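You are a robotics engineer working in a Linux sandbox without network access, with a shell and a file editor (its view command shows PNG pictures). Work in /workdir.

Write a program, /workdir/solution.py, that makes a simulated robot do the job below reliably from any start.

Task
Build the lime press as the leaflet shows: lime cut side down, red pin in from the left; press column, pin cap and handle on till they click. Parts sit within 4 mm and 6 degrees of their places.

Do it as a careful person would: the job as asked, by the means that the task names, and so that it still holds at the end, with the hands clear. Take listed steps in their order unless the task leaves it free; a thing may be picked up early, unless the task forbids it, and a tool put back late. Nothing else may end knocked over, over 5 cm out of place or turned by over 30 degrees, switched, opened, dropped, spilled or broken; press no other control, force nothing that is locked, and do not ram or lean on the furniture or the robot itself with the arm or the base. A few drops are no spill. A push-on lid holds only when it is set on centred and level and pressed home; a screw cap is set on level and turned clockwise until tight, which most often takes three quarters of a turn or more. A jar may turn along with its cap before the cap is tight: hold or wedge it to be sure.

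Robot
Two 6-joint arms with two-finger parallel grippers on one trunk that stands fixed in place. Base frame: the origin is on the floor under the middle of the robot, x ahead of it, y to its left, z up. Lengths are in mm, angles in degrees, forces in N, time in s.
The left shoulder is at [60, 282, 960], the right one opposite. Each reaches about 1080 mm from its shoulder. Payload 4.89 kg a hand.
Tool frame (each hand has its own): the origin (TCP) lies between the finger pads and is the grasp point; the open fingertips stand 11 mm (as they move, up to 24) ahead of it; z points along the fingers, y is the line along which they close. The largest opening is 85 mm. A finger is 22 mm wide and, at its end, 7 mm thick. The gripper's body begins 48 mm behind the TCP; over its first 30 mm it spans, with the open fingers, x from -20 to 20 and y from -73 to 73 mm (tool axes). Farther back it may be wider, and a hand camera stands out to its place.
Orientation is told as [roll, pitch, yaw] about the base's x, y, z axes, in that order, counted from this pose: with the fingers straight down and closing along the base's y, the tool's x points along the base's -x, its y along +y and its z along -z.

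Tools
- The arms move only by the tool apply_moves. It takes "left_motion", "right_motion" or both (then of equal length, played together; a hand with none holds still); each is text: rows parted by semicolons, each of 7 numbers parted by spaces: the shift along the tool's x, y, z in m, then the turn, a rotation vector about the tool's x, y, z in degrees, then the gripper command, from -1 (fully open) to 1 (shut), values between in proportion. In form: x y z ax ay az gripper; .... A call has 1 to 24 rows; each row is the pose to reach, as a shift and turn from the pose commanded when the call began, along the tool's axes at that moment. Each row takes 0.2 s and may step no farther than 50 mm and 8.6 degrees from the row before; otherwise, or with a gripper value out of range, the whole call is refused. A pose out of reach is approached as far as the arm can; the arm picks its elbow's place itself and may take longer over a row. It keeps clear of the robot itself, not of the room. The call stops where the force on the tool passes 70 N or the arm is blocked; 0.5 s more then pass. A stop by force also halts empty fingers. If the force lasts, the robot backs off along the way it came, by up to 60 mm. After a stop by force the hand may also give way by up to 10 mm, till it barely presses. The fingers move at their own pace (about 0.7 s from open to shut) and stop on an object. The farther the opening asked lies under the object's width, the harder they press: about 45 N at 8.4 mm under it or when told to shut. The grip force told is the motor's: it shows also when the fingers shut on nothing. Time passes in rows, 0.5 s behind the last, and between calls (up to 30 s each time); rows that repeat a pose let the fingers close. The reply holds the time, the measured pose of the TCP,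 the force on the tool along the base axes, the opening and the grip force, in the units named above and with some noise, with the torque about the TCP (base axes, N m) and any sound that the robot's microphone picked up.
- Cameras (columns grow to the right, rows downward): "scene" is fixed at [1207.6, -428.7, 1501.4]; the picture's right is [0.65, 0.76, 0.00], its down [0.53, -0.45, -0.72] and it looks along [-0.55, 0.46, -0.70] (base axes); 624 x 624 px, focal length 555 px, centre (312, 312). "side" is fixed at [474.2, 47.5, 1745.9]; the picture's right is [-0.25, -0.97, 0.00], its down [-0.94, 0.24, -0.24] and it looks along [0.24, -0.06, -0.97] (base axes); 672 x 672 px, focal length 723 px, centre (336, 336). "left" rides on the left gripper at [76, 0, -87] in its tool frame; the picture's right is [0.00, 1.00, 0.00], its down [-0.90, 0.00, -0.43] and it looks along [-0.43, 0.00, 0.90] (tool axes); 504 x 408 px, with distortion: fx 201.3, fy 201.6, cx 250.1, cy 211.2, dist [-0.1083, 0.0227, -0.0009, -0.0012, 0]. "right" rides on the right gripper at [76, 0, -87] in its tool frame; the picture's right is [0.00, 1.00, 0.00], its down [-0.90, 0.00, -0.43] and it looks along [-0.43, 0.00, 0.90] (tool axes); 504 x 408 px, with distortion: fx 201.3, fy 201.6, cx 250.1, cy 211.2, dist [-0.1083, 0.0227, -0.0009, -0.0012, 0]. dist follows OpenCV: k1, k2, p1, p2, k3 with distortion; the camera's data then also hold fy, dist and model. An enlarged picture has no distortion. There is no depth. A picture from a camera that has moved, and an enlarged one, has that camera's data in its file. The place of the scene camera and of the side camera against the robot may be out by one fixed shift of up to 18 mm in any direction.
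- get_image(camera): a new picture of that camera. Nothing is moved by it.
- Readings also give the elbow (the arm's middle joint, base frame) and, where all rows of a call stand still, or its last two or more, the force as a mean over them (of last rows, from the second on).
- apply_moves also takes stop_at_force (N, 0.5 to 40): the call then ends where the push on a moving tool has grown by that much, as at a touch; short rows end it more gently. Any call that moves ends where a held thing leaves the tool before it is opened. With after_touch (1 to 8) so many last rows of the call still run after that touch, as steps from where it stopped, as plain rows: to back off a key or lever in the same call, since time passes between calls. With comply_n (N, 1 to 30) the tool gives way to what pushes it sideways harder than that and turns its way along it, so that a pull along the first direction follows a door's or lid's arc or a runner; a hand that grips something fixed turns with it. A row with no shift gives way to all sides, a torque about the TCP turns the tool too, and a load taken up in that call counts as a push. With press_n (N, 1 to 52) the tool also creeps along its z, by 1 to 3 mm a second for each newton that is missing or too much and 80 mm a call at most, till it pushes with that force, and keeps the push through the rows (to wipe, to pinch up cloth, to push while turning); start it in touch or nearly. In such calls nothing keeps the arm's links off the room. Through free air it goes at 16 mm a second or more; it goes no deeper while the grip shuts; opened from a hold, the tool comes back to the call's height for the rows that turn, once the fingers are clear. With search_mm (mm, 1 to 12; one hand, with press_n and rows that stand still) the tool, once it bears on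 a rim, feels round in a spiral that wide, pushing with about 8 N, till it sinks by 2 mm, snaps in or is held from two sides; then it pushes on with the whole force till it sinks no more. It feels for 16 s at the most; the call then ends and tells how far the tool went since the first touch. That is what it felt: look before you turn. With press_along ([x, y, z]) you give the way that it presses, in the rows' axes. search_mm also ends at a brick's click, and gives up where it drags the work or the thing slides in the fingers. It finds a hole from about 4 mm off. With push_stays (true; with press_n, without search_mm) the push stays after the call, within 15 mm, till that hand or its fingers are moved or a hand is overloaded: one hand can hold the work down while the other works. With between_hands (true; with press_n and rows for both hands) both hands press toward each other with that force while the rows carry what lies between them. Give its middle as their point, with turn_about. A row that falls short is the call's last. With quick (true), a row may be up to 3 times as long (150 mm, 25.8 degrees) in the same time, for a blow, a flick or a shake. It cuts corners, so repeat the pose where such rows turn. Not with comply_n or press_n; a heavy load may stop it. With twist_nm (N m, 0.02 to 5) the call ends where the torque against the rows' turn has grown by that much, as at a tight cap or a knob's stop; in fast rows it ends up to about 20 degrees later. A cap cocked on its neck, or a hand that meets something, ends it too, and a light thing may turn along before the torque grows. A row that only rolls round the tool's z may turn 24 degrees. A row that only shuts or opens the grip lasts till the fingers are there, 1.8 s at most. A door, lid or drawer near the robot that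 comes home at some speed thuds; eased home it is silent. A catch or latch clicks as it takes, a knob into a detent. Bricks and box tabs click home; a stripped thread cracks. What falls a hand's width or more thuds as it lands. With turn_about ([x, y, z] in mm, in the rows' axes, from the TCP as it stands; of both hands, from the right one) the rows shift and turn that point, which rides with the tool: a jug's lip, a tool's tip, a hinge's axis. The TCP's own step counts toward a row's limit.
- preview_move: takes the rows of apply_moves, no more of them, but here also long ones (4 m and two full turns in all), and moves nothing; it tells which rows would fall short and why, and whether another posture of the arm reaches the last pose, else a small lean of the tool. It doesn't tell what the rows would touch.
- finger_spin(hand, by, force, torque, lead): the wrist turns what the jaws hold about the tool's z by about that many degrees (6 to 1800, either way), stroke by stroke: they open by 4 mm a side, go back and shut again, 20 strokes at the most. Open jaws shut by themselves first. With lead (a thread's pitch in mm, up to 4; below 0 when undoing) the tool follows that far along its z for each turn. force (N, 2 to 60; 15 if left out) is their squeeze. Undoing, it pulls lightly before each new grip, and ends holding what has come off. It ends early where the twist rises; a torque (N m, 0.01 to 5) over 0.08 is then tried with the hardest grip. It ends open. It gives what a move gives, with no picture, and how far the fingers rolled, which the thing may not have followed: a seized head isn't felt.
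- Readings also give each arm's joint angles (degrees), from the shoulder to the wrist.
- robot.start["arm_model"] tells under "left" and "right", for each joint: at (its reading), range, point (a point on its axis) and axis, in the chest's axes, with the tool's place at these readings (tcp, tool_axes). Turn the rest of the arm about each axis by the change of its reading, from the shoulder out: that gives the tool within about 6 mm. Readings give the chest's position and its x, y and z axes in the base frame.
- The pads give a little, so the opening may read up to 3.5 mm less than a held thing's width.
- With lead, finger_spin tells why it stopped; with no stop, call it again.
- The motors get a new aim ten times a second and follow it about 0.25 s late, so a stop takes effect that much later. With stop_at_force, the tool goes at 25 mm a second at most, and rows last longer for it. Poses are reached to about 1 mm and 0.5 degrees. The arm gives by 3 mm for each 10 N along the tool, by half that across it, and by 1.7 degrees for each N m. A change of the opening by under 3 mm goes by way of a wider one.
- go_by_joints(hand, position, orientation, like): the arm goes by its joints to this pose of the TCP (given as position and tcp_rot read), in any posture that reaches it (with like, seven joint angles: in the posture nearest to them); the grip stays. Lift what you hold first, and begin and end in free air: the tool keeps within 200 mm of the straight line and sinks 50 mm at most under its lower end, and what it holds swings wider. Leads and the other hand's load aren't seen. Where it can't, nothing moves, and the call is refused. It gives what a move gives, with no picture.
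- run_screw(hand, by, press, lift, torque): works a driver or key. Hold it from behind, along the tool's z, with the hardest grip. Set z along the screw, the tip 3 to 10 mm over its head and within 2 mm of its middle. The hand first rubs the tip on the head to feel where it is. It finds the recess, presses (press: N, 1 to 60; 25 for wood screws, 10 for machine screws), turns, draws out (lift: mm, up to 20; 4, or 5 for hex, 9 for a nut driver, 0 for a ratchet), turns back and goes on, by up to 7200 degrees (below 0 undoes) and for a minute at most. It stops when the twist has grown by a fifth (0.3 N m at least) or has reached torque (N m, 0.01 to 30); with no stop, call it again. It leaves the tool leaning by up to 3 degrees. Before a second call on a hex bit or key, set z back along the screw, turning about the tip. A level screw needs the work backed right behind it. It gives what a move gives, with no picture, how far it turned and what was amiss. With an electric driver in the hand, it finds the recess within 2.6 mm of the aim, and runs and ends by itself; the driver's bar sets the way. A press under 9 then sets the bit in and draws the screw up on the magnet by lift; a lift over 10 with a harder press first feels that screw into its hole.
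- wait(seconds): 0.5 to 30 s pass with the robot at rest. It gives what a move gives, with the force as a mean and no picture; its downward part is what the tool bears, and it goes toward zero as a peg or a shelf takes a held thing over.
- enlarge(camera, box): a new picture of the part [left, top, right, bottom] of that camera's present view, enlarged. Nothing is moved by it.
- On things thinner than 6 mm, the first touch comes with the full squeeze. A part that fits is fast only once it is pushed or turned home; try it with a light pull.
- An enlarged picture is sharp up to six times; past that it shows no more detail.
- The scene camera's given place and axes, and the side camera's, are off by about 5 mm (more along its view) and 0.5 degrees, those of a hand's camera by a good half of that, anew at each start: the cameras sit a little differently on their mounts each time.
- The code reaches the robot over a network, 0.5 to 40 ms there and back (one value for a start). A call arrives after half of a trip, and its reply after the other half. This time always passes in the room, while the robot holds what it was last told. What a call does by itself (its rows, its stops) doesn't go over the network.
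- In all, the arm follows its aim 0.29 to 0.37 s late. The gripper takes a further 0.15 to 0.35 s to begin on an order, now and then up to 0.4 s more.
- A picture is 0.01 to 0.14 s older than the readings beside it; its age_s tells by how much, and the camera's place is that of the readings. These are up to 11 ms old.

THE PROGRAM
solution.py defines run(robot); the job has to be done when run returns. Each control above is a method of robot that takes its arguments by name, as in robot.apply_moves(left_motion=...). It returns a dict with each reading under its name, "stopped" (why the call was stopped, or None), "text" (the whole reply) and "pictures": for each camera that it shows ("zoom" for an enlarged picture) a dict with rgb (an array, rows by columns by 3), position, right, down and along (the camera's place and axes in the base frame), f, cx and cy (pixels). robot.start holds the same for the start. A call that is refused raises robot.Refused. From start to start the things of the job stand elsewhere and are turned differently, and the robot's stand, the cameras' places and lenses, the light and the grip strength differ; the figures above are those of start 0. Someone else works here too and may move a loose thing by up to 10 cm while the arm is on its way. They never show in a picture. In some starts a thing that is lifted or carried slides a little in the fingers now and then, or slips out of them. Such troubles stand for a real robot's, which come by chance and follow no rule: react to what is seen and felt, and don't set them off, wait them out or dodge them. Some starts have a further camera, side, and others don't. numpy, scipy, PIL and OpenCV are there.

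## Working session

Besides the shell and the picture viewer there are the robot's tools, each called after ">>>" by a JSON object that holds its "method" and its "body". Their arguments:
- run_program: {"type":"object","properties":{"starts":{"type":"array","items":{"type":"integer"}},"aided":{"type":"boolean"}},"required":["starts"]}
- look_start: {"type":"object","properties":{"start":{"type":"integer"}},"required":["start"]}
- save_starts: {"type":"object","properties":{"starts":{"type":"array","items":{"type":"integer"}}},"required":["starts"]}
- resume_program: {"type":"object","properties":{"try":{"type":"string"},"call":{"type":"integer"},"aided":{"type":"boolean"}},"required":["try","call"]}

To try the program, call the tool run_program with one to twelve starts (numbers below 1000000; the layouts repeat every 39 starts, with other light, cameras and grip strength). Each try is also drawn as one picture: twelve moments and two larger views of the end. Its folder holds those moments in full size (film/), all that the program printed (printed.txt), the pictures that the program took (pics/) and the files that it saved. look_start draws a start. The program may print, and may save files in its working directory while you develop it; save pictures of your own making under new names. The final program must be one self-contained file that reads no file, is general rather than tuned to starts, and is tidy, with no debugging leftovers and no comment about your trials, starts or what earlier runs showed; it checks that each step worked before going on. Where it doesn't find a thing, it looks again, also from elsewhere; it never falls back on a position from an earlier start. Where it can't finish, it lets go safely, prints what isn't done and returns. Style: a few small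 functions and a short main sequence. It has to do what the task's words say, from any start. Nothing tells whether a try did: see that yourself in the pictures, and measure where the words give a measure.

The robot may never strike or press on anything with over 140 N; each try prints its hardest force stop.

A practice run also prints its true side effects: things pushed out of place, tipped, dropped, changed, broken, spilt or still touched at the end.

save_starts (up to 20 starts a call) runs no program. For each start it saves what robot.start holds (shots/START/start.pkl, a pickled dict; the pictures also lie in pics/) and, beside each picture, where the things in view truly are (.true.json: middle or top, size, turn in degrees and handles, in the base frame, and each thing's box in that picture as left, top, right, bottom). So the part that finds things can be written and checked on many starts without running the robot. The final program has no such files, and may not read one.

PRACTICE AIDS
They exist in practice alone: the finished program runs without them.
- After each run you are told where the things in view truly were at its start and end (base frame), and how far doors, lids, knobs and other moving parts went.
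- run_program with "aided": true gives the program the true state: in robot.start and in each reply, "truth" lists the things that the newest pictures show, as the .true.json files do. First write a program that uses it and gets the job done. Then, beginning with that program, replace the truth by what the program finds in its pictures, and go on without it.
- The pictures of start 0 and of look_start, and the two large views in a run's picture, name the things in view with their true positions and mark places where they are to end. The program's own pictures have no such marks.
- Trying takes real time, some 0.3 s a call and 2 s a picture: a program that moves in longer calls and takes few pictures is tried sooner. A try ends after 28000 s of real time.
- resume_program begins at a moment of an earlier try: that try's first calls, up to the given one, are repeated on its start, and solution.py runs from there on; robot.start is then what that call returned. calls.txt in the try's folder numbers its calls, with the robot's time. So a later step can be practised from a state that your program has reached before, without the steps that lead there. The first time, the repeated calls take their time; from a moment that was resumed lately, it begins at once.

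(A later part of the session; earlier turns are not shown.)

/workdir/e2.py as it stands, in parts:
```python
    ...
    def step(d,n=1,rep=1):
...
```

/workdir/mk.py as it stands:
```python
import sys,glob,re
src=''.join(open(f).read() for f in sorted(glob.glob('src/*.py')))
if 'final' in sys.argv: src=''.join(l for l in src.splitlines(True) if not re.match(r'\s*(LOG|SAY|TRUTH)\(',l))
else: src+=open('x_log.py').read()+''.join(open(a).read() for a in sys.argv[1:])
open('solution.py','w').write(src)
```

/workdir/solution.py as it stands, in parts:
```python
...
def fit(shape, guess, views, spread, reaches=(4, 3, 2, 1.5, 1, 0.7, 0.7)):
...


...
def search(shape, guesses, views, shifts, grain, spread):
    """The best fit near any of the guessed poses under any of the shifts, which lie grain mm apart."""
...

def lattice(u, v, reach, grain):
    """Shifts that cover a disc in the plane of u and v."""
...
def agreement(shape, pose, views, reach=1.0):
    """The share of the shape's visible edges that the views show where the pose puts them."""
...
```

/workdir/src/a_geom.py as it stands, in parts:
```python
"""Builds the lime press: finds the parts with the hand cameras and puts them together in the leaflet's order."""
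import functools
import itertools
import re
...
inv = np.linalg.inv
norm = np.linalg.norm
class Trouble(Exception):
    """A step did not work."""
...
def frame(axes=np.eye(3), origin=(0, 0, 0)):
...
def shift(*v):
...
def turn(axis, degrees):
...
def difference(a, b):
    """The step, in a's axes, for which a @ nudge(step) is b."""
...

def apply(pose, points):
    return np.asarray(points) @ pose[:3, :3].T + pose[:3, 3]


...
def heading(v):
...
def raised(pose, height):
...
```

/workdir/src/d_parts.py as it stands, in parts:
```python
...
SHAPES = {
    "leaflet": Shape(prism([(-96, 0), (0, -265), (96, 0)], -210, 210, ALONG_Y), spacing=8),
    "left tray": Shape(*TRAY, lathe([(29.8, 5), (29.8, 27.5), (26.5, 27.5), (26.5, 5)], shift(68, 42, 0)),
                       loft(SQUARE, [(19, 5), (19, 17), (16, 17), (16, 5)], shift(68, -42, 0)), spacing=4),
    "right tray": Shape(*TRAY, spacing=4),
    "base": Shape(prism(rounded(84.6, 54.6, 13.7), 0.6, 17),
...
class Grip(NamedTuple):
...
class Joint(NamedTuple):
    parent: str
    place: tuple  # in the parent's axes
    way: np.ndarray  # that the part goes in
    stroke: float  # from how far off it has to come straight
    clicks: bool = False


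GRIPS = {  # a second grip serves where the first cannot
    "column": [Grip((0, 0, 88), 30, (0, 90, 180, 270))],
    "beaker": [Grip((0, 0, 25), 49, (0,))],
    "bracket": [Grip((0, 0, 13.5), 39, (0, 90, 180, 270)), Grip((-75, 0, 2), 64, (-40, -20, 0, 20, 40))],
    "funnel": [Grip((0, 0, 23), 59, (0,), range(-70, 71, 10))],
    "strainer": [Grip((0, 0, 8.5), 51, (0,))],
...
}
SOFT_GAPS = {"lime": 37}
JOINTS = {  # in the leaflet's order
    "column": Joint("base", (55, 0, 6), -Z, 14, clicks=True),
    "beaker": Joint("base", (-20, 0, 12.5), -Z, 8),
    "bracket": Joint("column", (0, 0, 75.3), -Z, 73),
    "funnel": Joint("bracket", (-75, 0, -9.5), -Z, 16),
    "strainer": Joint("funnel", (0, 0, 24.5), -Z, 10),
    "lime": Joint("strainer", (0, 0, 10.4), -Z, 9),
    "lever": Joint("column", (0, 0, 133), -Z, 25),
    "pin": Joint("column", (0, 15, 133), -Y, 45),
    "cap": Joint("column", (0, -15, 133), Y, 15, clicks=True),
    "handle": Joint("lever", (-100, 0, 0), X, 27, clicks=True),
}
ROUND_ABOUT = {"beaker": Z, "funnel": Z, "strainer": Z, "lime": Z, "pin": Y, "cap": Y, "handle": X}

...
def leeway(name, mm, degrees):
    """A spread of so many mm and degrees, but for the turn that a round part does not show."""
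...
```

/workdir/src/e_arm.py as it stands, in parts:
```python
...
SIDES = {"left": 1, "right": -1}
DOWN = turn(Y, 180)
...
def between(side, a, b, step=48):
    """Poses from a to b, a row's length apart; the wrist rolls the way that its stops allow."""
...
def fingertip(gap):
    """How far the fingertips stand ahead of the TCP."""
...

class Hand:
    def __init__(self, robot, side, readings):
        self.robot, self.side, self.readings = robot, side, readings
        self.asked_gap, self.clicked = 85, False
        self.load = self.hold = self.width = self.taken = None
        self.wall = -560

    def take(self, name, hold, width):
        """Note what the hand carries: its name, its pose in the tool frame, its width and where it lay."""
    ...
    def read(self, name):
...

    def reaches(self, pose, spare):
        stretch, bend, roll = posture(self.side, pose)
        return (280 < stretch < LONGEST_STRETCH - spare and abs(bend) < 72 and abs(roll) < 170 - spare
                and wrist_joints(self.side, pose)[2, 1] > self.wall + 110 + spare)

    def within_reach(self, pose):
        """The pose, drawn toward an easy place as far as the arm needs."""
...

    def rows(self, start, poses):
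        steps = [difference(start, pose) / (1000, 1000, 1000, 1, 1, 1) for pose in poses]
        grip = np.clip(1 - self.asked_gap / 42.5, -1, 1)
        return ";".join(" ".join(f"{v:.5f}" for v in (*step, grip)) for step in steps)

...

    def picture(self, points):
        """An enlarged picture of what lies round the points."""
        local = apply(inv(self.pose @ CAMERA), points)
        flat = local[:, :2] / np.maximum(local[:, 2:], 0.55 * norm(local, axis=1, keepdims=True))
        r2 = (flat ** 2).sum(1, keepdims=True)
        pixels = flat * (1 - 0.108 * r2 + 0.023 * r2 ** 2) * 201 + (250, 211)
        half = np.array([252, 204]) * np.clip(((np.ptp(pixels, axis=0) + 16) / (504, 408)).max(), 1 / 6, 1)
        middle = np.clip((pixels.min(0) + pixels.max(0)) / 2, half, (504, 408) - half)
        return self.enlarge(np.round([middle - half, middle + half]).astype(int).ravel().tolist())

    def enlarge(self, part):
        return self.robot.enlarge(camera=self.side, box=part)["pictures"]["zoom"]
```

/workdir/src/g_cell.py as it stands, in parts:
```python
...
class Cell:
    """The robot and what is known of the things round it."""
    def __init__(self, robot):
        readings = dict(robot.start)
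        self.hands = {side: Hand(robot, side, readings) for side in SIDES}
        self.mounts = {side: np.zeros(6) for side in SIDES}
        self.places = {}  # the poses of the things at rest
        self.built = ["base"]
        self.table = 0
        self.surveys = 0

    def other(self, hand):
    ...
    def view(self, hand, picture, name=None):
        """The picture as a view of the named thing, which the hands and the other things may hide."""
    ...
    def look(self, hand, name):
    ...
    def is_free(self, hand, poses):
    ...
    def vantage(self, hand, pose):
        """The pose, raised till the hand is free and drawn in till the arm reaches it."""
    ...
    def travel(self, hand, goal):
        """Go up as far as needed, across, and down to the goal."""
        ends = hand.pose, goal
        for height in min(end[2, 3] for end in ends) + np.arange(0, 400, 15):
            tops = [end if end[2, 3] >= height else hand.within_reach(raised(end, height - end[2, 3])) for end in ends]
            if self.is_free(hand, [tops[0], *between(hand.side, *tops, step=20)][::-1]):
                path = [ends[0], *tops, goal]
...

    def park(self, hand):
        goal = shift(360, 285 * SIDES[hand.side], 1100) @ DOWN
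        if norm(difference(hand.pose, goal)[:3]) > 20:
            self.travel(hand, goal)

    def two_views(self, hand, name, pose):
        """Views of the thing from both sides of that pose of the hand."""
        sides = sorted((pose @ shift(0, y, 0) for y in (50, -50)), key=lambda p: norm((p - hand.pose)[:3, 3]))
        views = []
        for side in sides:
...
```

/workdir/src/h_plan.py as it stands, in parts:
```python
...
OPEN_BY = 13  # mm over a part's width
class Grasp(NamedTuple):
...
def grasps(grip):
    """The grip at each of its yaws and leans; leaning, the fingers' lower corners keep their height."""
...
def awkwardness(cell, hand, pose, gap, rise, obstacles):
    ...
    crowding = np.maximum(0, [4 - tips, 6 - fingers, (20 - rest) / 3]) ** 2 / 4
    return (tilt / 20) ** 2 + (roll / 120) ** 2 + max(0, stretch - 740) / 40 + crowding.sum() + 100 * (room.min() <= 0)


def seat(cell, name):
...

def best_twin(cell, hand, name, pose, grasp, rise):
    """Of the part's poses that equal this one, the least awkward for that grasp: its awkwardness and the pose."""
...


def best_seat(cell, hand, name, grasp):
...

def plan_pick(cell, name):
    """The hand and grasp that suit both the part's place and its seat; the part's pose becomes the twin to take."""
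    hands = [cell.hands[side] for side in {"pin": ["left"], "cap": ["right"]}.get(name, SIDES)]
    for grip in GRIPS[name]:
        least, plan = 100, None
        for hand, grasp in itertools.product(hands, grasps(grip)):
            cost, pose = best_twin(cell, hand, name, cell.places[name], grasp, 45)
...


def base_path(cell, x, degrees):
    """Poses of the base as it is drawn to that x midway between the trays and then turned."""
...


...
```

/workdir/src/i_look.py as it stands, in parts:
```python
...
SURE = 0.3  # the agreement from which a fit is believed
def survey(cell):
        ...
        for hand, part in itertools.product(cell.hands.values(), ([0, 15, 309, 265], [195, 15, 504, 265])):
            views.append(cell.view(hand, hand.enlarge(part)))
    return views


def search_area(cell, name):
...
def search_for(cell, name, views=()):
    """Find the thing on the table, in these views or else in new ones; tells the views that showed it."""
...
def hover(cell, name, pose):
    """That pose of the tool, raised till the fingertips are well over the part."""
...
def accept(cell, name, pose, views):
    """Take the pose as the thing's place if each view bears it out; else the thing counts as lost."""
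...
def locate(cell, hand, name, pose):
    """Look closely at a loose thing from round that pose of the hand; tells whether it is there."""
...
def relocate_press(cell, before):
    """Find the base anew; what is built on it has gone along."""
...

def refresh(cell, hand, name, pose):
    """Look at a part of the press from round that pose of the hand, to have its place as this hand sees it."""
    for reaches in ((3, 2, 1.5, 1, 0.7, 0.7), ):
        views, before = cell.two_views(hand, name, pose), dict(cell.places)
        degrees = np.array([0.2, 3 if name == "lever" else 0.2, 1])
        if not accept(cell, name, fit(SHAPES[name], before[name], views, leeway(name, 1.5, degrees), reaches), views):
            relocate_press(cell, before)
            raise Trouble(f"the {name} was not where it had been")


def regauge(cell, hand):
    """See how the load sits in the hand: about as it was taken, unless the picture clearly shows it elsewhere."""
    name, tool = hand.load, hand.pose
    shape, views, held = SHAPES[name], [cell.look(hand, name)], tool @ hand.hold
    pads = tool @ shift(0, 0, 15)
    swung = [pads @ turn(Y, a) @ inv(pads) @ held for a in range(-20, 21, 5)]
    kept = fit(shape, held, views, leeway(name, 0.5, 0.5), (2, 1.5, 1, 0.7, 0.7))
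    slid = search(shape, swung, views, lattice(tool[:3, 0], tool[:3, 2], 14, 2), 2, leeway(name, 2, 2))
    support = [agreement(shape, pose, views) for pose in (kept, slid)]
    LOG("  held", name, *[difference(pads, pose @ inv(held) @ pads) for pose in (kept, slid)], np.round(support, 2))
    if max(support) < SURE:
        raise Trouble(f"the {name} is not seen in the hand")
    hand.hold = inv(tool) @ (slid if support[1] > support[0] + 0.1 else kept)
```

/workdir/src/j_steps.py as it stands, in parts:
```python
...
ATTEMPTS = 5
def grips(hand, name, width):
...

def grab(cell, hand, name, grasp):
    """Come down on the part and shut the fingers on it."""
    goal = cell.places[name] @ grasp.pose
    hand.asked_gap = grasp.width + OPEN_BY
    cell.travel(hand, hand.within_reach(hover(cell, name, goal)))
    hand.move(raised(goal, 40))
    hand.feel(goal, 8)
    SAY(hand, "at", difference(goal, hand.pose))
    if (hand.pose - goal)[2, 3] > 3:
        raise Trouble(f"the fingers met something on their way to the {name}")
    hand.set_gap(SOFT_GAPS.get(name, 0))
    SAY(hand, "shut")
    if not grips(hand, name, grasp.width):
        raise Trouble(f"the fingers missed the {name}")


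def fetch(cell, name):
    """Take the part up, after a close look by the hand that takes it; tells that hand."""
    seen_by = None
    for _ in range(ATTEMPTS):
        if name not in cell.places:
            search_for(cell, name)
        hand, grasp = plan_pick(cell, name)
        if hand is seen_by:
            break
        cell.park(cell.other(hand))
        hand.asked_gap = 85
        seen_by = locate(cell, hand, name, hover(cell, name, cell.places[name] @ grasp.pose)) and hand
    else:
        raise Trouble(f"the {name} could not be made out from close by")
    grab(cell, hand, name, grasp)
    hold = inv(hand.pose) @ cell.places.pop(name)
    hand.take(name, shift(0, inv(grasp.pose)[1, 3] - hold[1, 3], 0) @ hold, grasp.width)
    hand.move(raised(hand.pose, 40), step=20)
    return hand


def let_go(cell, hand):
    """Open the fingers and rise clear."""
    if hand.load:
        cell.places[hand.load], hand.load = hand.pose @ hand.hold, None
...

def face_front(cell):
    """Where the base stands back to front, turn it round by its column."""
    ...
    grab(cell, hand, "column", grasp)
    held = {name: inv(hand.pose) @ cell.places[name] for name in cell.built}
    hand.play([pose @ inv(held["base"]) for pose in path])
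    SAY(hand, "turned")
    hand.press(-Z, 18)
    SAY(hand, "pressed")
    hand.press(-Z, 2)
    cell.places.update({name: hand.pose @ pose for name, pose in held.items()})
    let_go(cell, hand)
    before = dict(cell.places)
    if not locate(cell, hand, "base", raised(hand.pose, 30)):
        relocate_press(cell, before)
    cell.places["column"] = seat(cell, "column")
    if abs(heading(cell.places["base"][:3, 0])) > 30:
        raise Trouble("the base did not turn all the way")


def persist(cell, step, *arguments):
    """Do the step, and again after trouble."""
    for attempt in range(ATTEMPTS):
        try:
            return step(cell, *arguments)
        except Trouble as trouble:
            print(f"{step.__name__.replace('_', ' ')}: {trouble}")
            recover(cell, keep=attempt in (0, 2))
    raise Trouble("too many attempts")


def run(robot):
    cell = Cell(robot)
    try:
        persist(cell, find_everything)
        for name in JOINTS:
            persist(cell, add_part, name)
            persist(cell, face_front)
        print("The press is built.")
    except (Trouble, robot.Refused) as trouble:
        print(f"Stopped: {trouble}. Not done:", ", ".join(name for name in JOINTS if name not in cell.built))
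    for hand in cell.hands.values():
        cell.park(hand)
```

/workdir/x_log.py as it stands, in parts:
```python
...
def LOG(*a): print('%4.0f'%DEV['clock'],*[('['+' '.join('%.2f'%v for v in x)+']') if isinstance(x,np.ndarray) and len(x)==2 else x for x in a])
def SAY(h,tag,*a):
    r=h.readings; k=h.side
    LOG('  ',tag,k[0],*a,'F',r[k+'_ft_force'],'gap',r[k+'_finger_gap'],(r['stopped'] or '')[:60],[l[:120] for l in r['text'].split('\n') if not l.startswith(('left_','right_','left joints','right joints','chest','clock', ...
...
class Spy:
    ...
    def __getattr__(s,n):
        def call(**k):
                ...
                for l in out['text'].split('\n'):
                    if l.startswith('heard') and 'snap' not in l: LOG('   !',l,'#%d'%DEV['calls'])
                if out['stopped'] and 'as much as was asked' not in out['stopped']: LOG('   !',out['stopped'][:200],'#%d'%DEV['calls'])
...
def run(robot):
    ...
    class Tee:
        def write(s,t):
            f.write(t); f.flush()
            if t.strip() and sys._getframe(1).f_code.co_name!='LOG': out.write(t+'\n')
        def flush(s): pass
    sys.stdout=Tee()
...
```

View /workdir/v/sv.png

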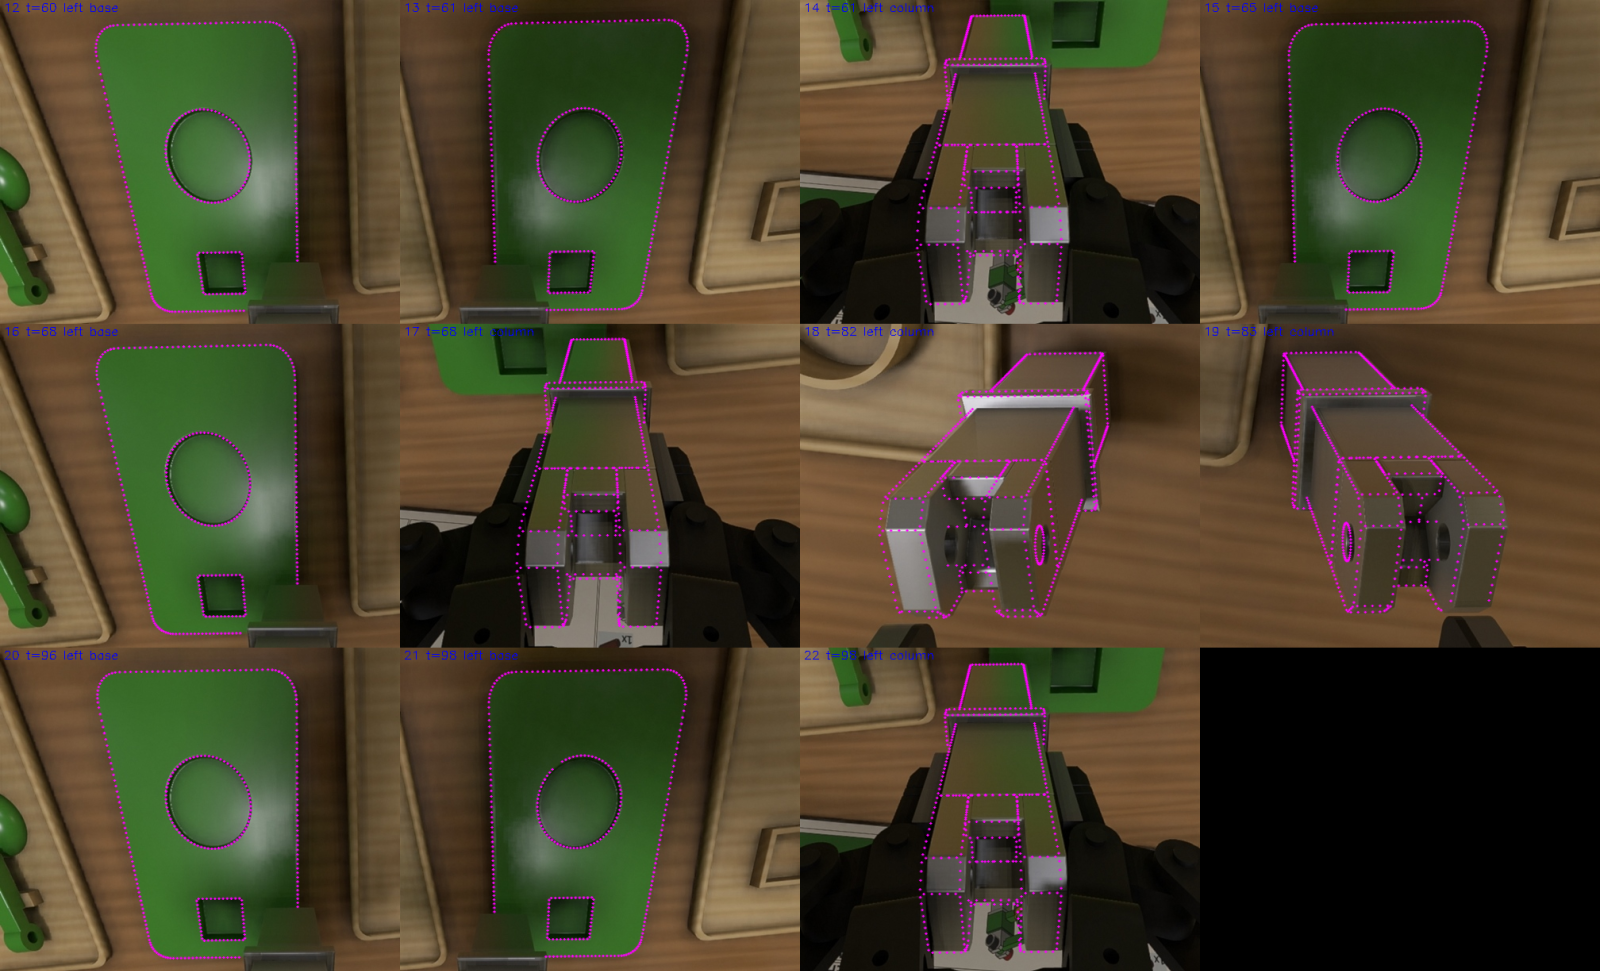

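```bash
cd /workdir && cat > ed.py <<'EOF'
def sub(f,a,b):
    f='/workdir/src/'+f if not f.startswith('/') else f
    s=open(f).read(); assert s.count(a)==1,(f,a,s.count(a)); open(f,'w').write(s.replace(a,b))
def swap(f,start,end,b):
    """replace from start marker up to (not including) end marker"""
    f='/workdir/src/'+f if not f.startswith('/') else f
    s=open(f).read(); assert s.count(start)==1,(f,start,s.count(start)); i=s.index(start); j=s.index(end,i+1) if end else len(s)
    open(f,'w').write(s[:i]+b+s[j:])
EOF
python3 - <<'EOF'
from ed import *
sub('a_geom.py','import functools\n','import contextlib\nimport functools\n')
swap('e_arm.py','class Hand:','    def reaches(','''class Link:
    """The robot's last readings, the poses that its hands were last sent to, and the sounds heard."""

    def __init__(self, robot):
        self.robot, self.readings, self.sounds = robot, dict(robot.start), []
        self.aims = {side: self.pose(side) for side in SIDES}

    def pose(self, side):
        axes = Rotation.from_euler("xyz", self.readings[side + "_tcp_rot"], degrees=True).as_matrix()
        return frame(axes, self.readings[side + "_position"]) @ DOWN

    def call(self, control, **arguments):
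        reply = getattr(self.robot, control)(**arguments)
        self.readings.update(reply)
        self.sounds += re.findall("snap|pop", " ".join(re.findall("heard:.*", reply["text"])))
        if reply["stopped"]:
            self.aims = {side: self.pose(side) for side in SIDES}
        return reply


class Hand:
    def __init__(self, link, side):
        self.link, self.side = link, side
        self.load = self.hold = self.width = None  # what it carries: its name, pose in the tool frame and width
        self.asked_gap, self.wall = 85, -560

    @property
    def pose(self):
        return self.link.pose(self.side)

    @property
    def aim(self):
        return self.link.aims[self.side]

    @property
    def gap(self):
        return float(self.link.readings[self.side + "_finger_gap"])

''')
swap('e_arm.py','    def rows(','    def picture(','''    def rows(self, poses):
        steps = [difference(self.aim, pose) / (1000, 1000, 1000, 1, 1, 1) for pose in poses]
        grip = np.clip(1 - self.asked_gap / 42.5, -1, 1)
        return ";".join(" ".join(f"{v:.5f}" for v in (*step, grip)) for step in steps)

    def play(self, poses, **options):
        """Send the poses as rows; tells why the hand did not get to the last one, if it did not."""
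        for batch in (poses[i:i + 24] for i in range(0, len(poses), 24)):
            rows = {self.side + "_motion": self.rows(batch)}
            self.link.aims[self.side] = batch[-1]
            if stopped := self.link.call("apply_moves", **rows, **options)["stopped"]:
                return stopped
        if "press_n" not in options and distance(self.pose, self.aim) > 7:
            self.link.aims[self.side] = self.pose
            return "out of reach"

    def move(self, *goals, step=48):
        """Go through the poses in free air."""
        legs = [between(self.side, a, b, step) for a, b in zip((self.aim, *goals), goals)]
        if stopped := self.play([pose for leg in legs for pose in leg + leg[-1:]]):
            raise Trouble(f"the {self.side} hand did not arrive ({stopped})")

    def settle(self, goal, way):
        """Go to the pose, and as exactly as the arm can onto its line along that way."""
        self.move(goal, step=4)
        for _ in range(4):
            miss = (goal - self.pose)[:3, 3]
            if norm(np.cross(miss, way)) > 0.6:
                self.move(shift(0.6 * miss) @ self.aim)

    def feel(self, goal, force):
        """Go slowly toward the pose, till something pushes back with that force."""
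        self.play(between(self.side, self.aim, goal, 4), stop_at_force=force)

    def press(self, way, force, depth=0, **options):
        """Push along the way with that force, for as long as it takes to go so deep."""
        along = (self.aim[:3, :3].T @ way).round(5).tolist()
        self.play([self.aim] * int(np.clip(5 + depth / 3, 5, 24)), press_n=force, press_along=along, **options)
        self.link.aims[self.side] = shift(way * ((self.pose - self.aim)[:3, 3] @ way)) @ self.aim

    def set_gap(self, gap):
        self.asked_gap = gap
        self.play([self.aim] * 2)

''')
sub('e_arm.py','self.robot.enlarge(camera=self.side, box=part)','self.link.call("enlarge", camera=self.side, box=part)')
sub('a_geom.py','def apply(','''def distance(a, b):
    return norm(a[:3, 3] - b[:3, 3])


def apply(''')
sub('g_cell.py','''        readings = dict(robot.start)
        self.hands = {side: Hand(robot, side, readings) for side in SIDES}
''','''        self.link = Link(robot)
        self.hands = {side: Hand(self.link, side) for side in SIDES}
''')
sub('g_cell.py','''        self.built = ["base"]
''','''        self.sources = {}  # where the parts lay when they were taken
        self.built = ["base"]
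''')
sub('g_cell.py','ends = hand.pose, goal','ends = hand.aim, goal')
sub('g_cell.py','norm(difference(hand.pose, goal)[:3]) > 20','distance(hand.pose, goal) > 20')
sub('g_cell.py','key=lambda p: norm((p - hand.pose)[:3, 3])','key=lambda p: distance(p, hand.pose)')
sub('d_parts.py','''    clicks: bool = False
''','''    force: float = 8  # the hardest push
''')
sub('d_parts.py','"column": Joint("base", (55, 0, 6), -Z, 14, clicks=True)','"column": Joint("base", (55, 0, 6), -Z, 14, force=26)')
sub('d_parts.py','Y, 15, clicks=True)','Y, 15, force=26)')
sub('d_parts.py','X, 27, clicks=True)','X, 27, force=20)')
sub('d_parts.py','(0, 0, 10.4), -Z, 9)','(0, 0, 10.4), -Z, 9, force=4)')
sub('d_parts.py','ROUND_ABOUT = {','CLICKING = ("column", "cap", "handle")\nROUND_ABOUT = {')
sub('d_parts.py','SOFT_GAPS = {','''PUSHES = {  # from where the fingertips push on a part that is in
    "column": Grip((0, 0, 156), 14, (0, 90, 180, 270)),
    "pin": Grip((0, 44, -10.3), 0, (-90,), range(28, 29)),
}
SOFT_GAPS = {''')
sub('h_plan.py','''    return (tilt / 20) ** 2 + (roll / 120) ** 2 + max(0, stretch - 740) / 40 + crowding.sum() + 100 * (room.min() <= 0)
''','''    strain = (max(0, stretch - 740) + max(0, -SIDES[hand.side] * pose[1, 3] - 80)) / 40
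    return (tilt / 20) ** 2 + (roll / 120) ** 2 + strain + crowding.sum() + 100 * (room.min() <= 0)
''')
sub('h_plan.py','def best_twin(','''def way_in(cell, name):
    joint = JOINTS[name]
    return cell.places[joint.parent][:3, :3] @ joint.way


def best_twin(''')
swap('h_plan.py','def plan_pick(','    for grip in GRIPS[name]:','''def hands_for(cell, name):
    return [cell.hands[side] for side in {"pin": ["left"], "cap": ["right"]}.get(name, SIDES)]


def plan_pick(cell, name):
    """The hand and grasp that suit both the part's place and its seat; the part's pose becomes the twin to take."""
''')
sub('h_plan.py','itertools.product(hands, grasps(grip))','itertools.product(hands_for(cell, name), grasps(grip))')
sub('h_plan.py','def base_path(','''def plan_push(cell, name):
    """The hand and its pose from which to push on a part that is in."""
    options = [(*best_twin(cell, hand, name, seat(cell, name), grasp, 15), hand, grasp)
               for hand, grasp in itertools.product(hands_for(cell, name), grasps(PUSHES[name]))]
    cost, pose, hand, grasp = min(options, key=lambda option: option[0])
    if cost > 100:
        raise Trouble(f"no hand can push on the {name}")
    return hand, pose @ grasp.pose


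def base_path(''')
sub('i_look.py','''            views.append(cell.view(hand, hand.enlarge(part)))
''','''            views.append(cell.view(hand, hand.enlarge(part)))
    for hand in cell.hands.values():
        cell.park(hand)
''')
swap('i_look.py','def refresh(',None,'''def refresh(cell, hand, name, pose):
    """Look at a part of the press from round that pose of the hand, to have its place as this hand sees it."""
    views, before = cell.two_views(hand, name, pose), dict(cell.places)
    spread = leeway(name, 1.5, np.array([0.2, 3 if name == "lever" else 0.2, 1]))
    if not accept(cell, name, fit(SHAPES[name], before[name], views, spread), views):
        relocate_press(cell, before)
        raise Trouble(f"the {name} was not where it had been")


def pinch_point(hand):
    """The tool's axes, set in the middle of where the pads touch the load."""
    points = apply(hand.hold, SHAPES[hand.load].cloud)
    points = points[(abs(points[:, 0]) < 13) & (points[:, 2] < fingertip(hand.gap) + 2)]
    if not len(points):
        raise Trouble(f"the {hand.load} has slid out from between the pads")
    return hand.pose @ shift(points[abs(points[:, 1]) > abs(points[:, 1]).max() - 1.5].mean(0) * (1, 0, 1))


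def regauge(cell, hand):
    """See how the load sits in the hand: about as it was taken, unless it has clearly slid down or swung."""
    name, tool, pads = hand.load, hand.pose, pinch_point(hand)
    shape, views, held = SHAPES[name], [cell.look(hand, name)], tool @ hand.hold
    kept = search(shape, [held], views, lattice(tool[:3, 0], tool[:3, 1], 1.5, 0.5), 1, leeway(name, 0.7, 0.5))
    swing = name != "lime"  # whose outline does not show a tilt
    swung = [pads @ turn(Y, a) @ inv(pads) @ held for a in range(-24 * swing, 24 * swing + 1, 4)]
    slid = search(shape, swung, views, np.outer(np.arange(-14, 5), Z), 1.5, leeway(name, 1, 2 * swing))
    support = [agreement(shape, pose, views) for pose in (kept, slid)]
    LOG("  held", name, *[difference(pads, pose @ inv(held) @ pads) for pose in (kept, slid)], np.round(support, 2))
    if max(support) < 0.8 * SURE:
        raise Trouble(f"the {name} is not seen in the hand")
    hand.hold = inv(tool) @ (slid if support[1] > support[0] + 0.1 else kept)
''')
swap('j_steps.py','def grab(','def face_front(','''def grab(cell, hand, name, grasp):
    """Come down on the part and shut the fingers on it."""
    goal = cell.places[name] @ grasp.pose
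    hand.asked_gap = grasp.width + OPEN_BY
    cell.travel(hand, hand.within_reach(hover(cell, name, goal)))
    hand.move(raised(goal, 40), step=20)
    hand.feel(goal, 8)
    SAY(hand, "at", difference(goal, hand.pose))
    if (hand.pose - goal)[2, 3] > 3:
        raise Trouble(f"the fingers met something on their way to the {name}")
    hand.set_gap(SOFT_GAPS.get(name, 0))
    SAY(hand, "shut")
    if not grips(hand, name, grasp.width):
        raise Trouble(f"the fingers missed the {name}")


def draw_out(cell, hand):
    """Draw the load back out of its joint."""
    way = way_in(cell, hand.load)
    short = (seat(cell, hand.load) - hand.pose @ hand.hold)[:3, 3] @ way
    hand.move(shift((short - JOINTS[hand.load].stroke - 8) * way) @ hand.aim, step=8)


def fetch(cell, name):
    """Take the part up, after a close look by the hand that takes it; tells that hand."""
    seen_by = None
    for _ in range(ATTEMPTS):
        if name not in cell.places:
            search_for(cell, name)
        hand, grasp = plan_pick(cell, name)
        if hand is seen_by:
            break
        cell.park(cell.other(hand))
        hand.asked_gap = 85
        seen_by = locate(cell, hand, name, hover(cell, name, cell.places[name] @ grasp.pose)) and hand
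    else:
        raise Trouble(f"the {name} could not be made out from close by")
    grab(cell, hand, name, grasp)
    hold = inv(hand.pose) @ cell.places.pop(name)
    hand.load, hand.hold, hand.width = name, shift(0, inv(grasp.pose)[1, 3] - hold[1, 3], 0) @ hold, grasp.width
    if distance(hand.pose @ hold, seat(cell, name)) < JOINTS[name].stroke:
        draw_out(cell, hand)
    else:
        cell.sources[name] = hand.pose @ hand.hold
        hand.move(raised(hand.aim, 40), step=20)
    return hand


def let_go(cell, hand):
    """Open the fingers and rise clear."""
    if hand.load:
        cell.places[hand.load], hand.load = hand.pose @ hand.hold, None
    hand.set_gap(min(85, hand.gap + OPEN_BY - 2))
    hand.move(hand.within_reach(raised(hand.aim, 25)), cell.vantage(hand, raised(hand.aim, 40)), step=15)


@contextlib.contextmanager
def touching(cell, name):
    """Gives a hand whose fingertips rest on the outer end of a part that is in; draws it off afterwards."""
    (hand, pose), way = plan_push(cell, name), way_in(cell, name)
    hand.asked_gap = PUSHES[name].width
    cell.travel(hand, pose)
    hand.feel(shift(20 * way) @ pose, 3)
    SAY(hand, "touching", difference(pose, hand.pose))
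    try:
        yield hand
    finally:
        hand.press(way, 1)
        hand.move(pose, step=8)


def line_up(cell, hand):
    """Look at the seat and at the load, and go to the joint's mouth; tells the tool's pose with the load home."""
    name, joint = hand.load, JOINTS[hand.load]

    def goal(back):
        cost, pose = best_seat(cell, hand, name, Grasp(inv(hand.hold), hand.width))
        if cost == np.inf:
            raise Trouble(f"the {name} cannot be brought to its place as it is held")
        return shift(-back * way_in(cell, name)) @ pose @ inv(hand.hold)

    outlook = raised(goal(joint.stroke), 20)
    behind_fingers = max(0, -(inv(outlook) @ seat(cell, name))[0, 3])
    refresh(cell, hand, joint.parent, outlook @ shift(-behind_fingers, 0, 0))
    cell.travel(hand, goal(joint.stroke + 10))
    regauge(cell, hand)
    hand.settle(goal(joint.stroke), way_in(cell, name))
    return goal(0)


def push_home(cell, hand, goal, backer=None):
    """Push the load in, feeling for the hole if it catches at the mouth; the backer pushes against it."""
    name, joint, way, heard = hand.load, JOINTS[hand.load], way_in(cell, hand.load), len(cell.link.sounds)

    def short():
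        return (goal - hand.pose)[:3, 3] @ way

    def home():
        return cell.link.sounds[heard:][-1:] == ["snap"] if name in CLICKING else short() < 2.5

    hand.feel(shift((short() + 2) * way) @ hand.aim, min(5, joint.force))
    SAY(hand, "feel", difference(goal @ hand.hold, hand.pose @ hand.hold))
    for force in range(min(8, joint.force), joint.force + 1, 6):
        if home() or (force > 8 and abs(short()) > 5):
            break
        if backer:
            backer.press(-way, force - 2, push_stays=True)
        hand.press(way, force, short())
        SAY(hand, f"press {force}", difference(goal @ hand.hold, hand.pose @ hand.hold))
        if force == 8 and short() > max(3, joint.stroke - 7):
            hand.press(way, force, search_mm=3)
            SAY(hand, "search", difference(goal @ hand.hold, hand.pose @ hand.hold))
    for force in (10, 2) if backer else (2,):
        if backer:
            backer.press(-way, force, push_stays=True)
        hand.press(way, force)
    if not home():
        draw_out(cell, hand)
        raise Trouble(f"the {name} did not go home")


def inspect(cell, hand, name):
    """Check by sight that the part sits in its place."""
    meant, views = cell.places[name], cell.two_views(hand, name, hand.aim)
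    if not accept(cell, name, fit(SHAPES[name], meant, views, leeway(name, 3, 3)), views):
        raise Trouble(f"the {name} is not seen in its place")
    miss = difference(meant, cell.places[name])
    if norm(miss[:3]) > 3.5 or norm(miss[3:]) > 5.5:
        raise Trouble(f"the {name} sits {norm(miss[:3]):.1f} mm and {norm(miss[3:]):.1f} degrees off its place")


def put_back(cell, hand):
    """Set the load down where it was taken."""
    goal = cell.sources[hand.load] @ inv(hand.hold)
    cell.travel(hand, cell.vantage(hand, raised(goal, 30)))
    hand.feel(raised(goal, -3), 4)
    let_go(cell, hand)


def recover(cell, keep):
    """After trouble: a hand keeps its load if it may and still has it; else it ends open and clear."""
    for hand in cell.hands.values():
        hand.play([hand.aim] * 2)
        if hand.load and not grips(hand, hand.load, hand.width):
            hand.load = None
        if hand.load and not keep:
            put_back(cell, hand)
        elif not hand.load and not (hand.gap > 20 and hand.asked_gap and cell.is_free(hand, [hand.pose])):
            let_go(cell, hand)


def add_part(cell, name):
    hand = next((hand for hand in cell.hands.values() if hand.load), None) or fetch(cell, name)
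    cell.park(cell.other(hand))
    goal = line_up(cell, hand)
    with touching(cell, "pin") if name == "cap" else contextlib.nullcontext() as backer:
        push_home(cell, hand, goal, backer)
    let_go(cell, hand)
    cell.places[name] = seat(cell, name)
    if name not in CLICKING:
        inspect(cell, hand, name)
    cell.built.append(name)


def secure_column(cell):
    """If a catch was heard to let go, press the column home again."""
    if "pop" in cell.link.sounds:
        for hand in cell.hands.values():
            cell.park(hand)
        with touching(cell, "column") as hand:
            hand.press(-Z, JOINTS["column"].force)
            SAY(hand, "secured")
            cell.link.sounds.clear()


''')
swap('j_steps.py','    held = {name: inv(hand.pose)',None,'''    held = {name: inv(hand.pose) @ cell.places[name] for name in cell.built}
    hand.play([pose @ inv(held["base"]) for pose in path])
    SAY(hand, "turned")
    cell.places.update({name: hand.pose @ pose for name, pose in held.items()})
    let_go(cell, hand)
    before = dict(cell.places)
    if not locate(cell, hand, "base", raised(hand.aim, 30)):
        relocate_press(cell, before)
    cell.places["column"] = seat(cell, "column")
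    if abs(heading(cell.places["base"][:3, 0])) > 30:
        raise Trouble("the base did not turn all the way")


def persist(cell, step, *arguments):
    """Do the step, and again after trouble."""
    for attempt in range(ATTEMPTS):
        try:
            if attempt:
                recover(cell, keep=attempt % 2)
            return step(cell, *arguments)
        except Trouble as trouble:
            print(f"{step.__name__.replace('_', ' ')}: {trouble}")
    raise Trouble("too many attempts")


def stand_down(cell):
    """Set down what the hands hold and take them clear."""
    for hand in cell.hands.values():
        with contextlib.suppress(Trouble):
            if hand.load:
                put_back(cell, hand)
        with contextlib.suppress(Trouble):
            let_go(cell, hand)
            cell.park(hand)


def run(robot):
    cell = Cell(robot)
    try:
        persist(cell, find_everything)
        for name in JOINTS:
            persist(cell, add_part, name)
            persist(cell, face_front)
            persist(cell, secure_column)
        print("The press is built.")
    except (Trouble, robot.Refused) as trouble:
        print(f"Stopped: {trouble}. Not done:", ", ".join(name for name in JOINTS if name not in cell.built))
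    stand_down(cell)
''')
sub('/workdir/x_log.py','r=h.readings;','r=h.link.readings;')
sub('/workdir/x_log.py',"if l.startswith('heard') and 'snap' not in l:","if l.startswith('heard') and l!='heard: snap':")
sub('/workdir/x_log.py',"""            if t.strip() and sys._getframe(1).f_code.co_name!='LOG': out.write(t+'\\n')""","""            if sys._getframe(1).f_code.co_name!='LOG': out.write(t)""")
EOF
python3 mk.py && python3 -m pyflakes solution.py 2>/dev/null | head; cat t9.py
```

```text
from dev import *
import dev,tr,time,sys
dev.LOG=lambda *a:None
class R: start={}
def cell_for(s):
    T=tr.truth(s); P=from_truth(T)
    if 'left tray' not in P:
        P['left tray']=shift(P['bracket'][:3,3]*(1,1,0)+(862-857.5,-40,740))
    L=P['left tray']; 
    P['right tray']=shift(0,-390,0)@L
    P.setdefault('pin',L@shift(-60,-35,16)); P.setdefault('cap',L@shift(-88,-337,16)); P.setdefault('handle',L@shift(-25,-395,17)); P.setdefault('lever',L@shift(96,-335,23.5))
    if 'funnel' in P:
        t=T[NAMES['funnel']]; P['funnel']=P['funnel']@shift(0,0,16)@turn(Z,{8: 330, 10: 90, 12: 0, 14: 180, 17: 330, 19: 0, 23: 90, 24: 15, 30: 0, 31: 0, 32: 15, 33: 0, 36: 15, 37: 0}.get(s,0))@turn(Y,t['tilt'])@shift(0,0,-16)
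    c=Cell(R); c.places=P; c.table=740
    for h in c.hands.values():
        h.wall=L[1,3]-195-600; h.readings.update({h.side+'_position':[360,285*SIDES[h.side],1100],h.side+'_tcp_rot':[0,0,0],h.side+'_finger_gap':85})
    return c
def test(s):
    c=cell_for(s); out='%2d '%s; t0=time.time()
    for n in JOINTS:
        if n not in c.places: out+=f' {n}:?'
        else:
            try:
                h,g=plan_pick(c,n); a=best_twin(c,h,n,c.places[n],g,45); b=best_seat(c,h,n,g)
                out+=f' {n[:3]} {h.side[0]}{angle((a[1]@g.pose)[:3,2],-Z):2.0f}/{angle((b[1]@g.pose)[:3,2],-Z):2.0f} {a[0]:3.0f}+{b[0]:<2.0f}'
            except Trouble as e: out+=f' {n.upper():>9s} FAILS  '
        c.places[n]=seat(c,n)
        if n=='column' and abs(heading(c.places['base'][:3,0]))>60:
            c.built.append(n); h,g,path=plan_turn(c); out+=f' TURN {h.side[0]} {(path[-1]-c.places["base"])[:2,3].round()} {len(path)}'; c.places['base']=path[-1]; c.places['column']=seat(c,n)
    return out+f' {time.time()-t0:.0f}s'
if __name__=='__main__':
    from multiprocessing import Pool
    for o in Pool(2).imap(test,[int(a) for a in sys.argv[1:]] or range(39)): print(o)
```

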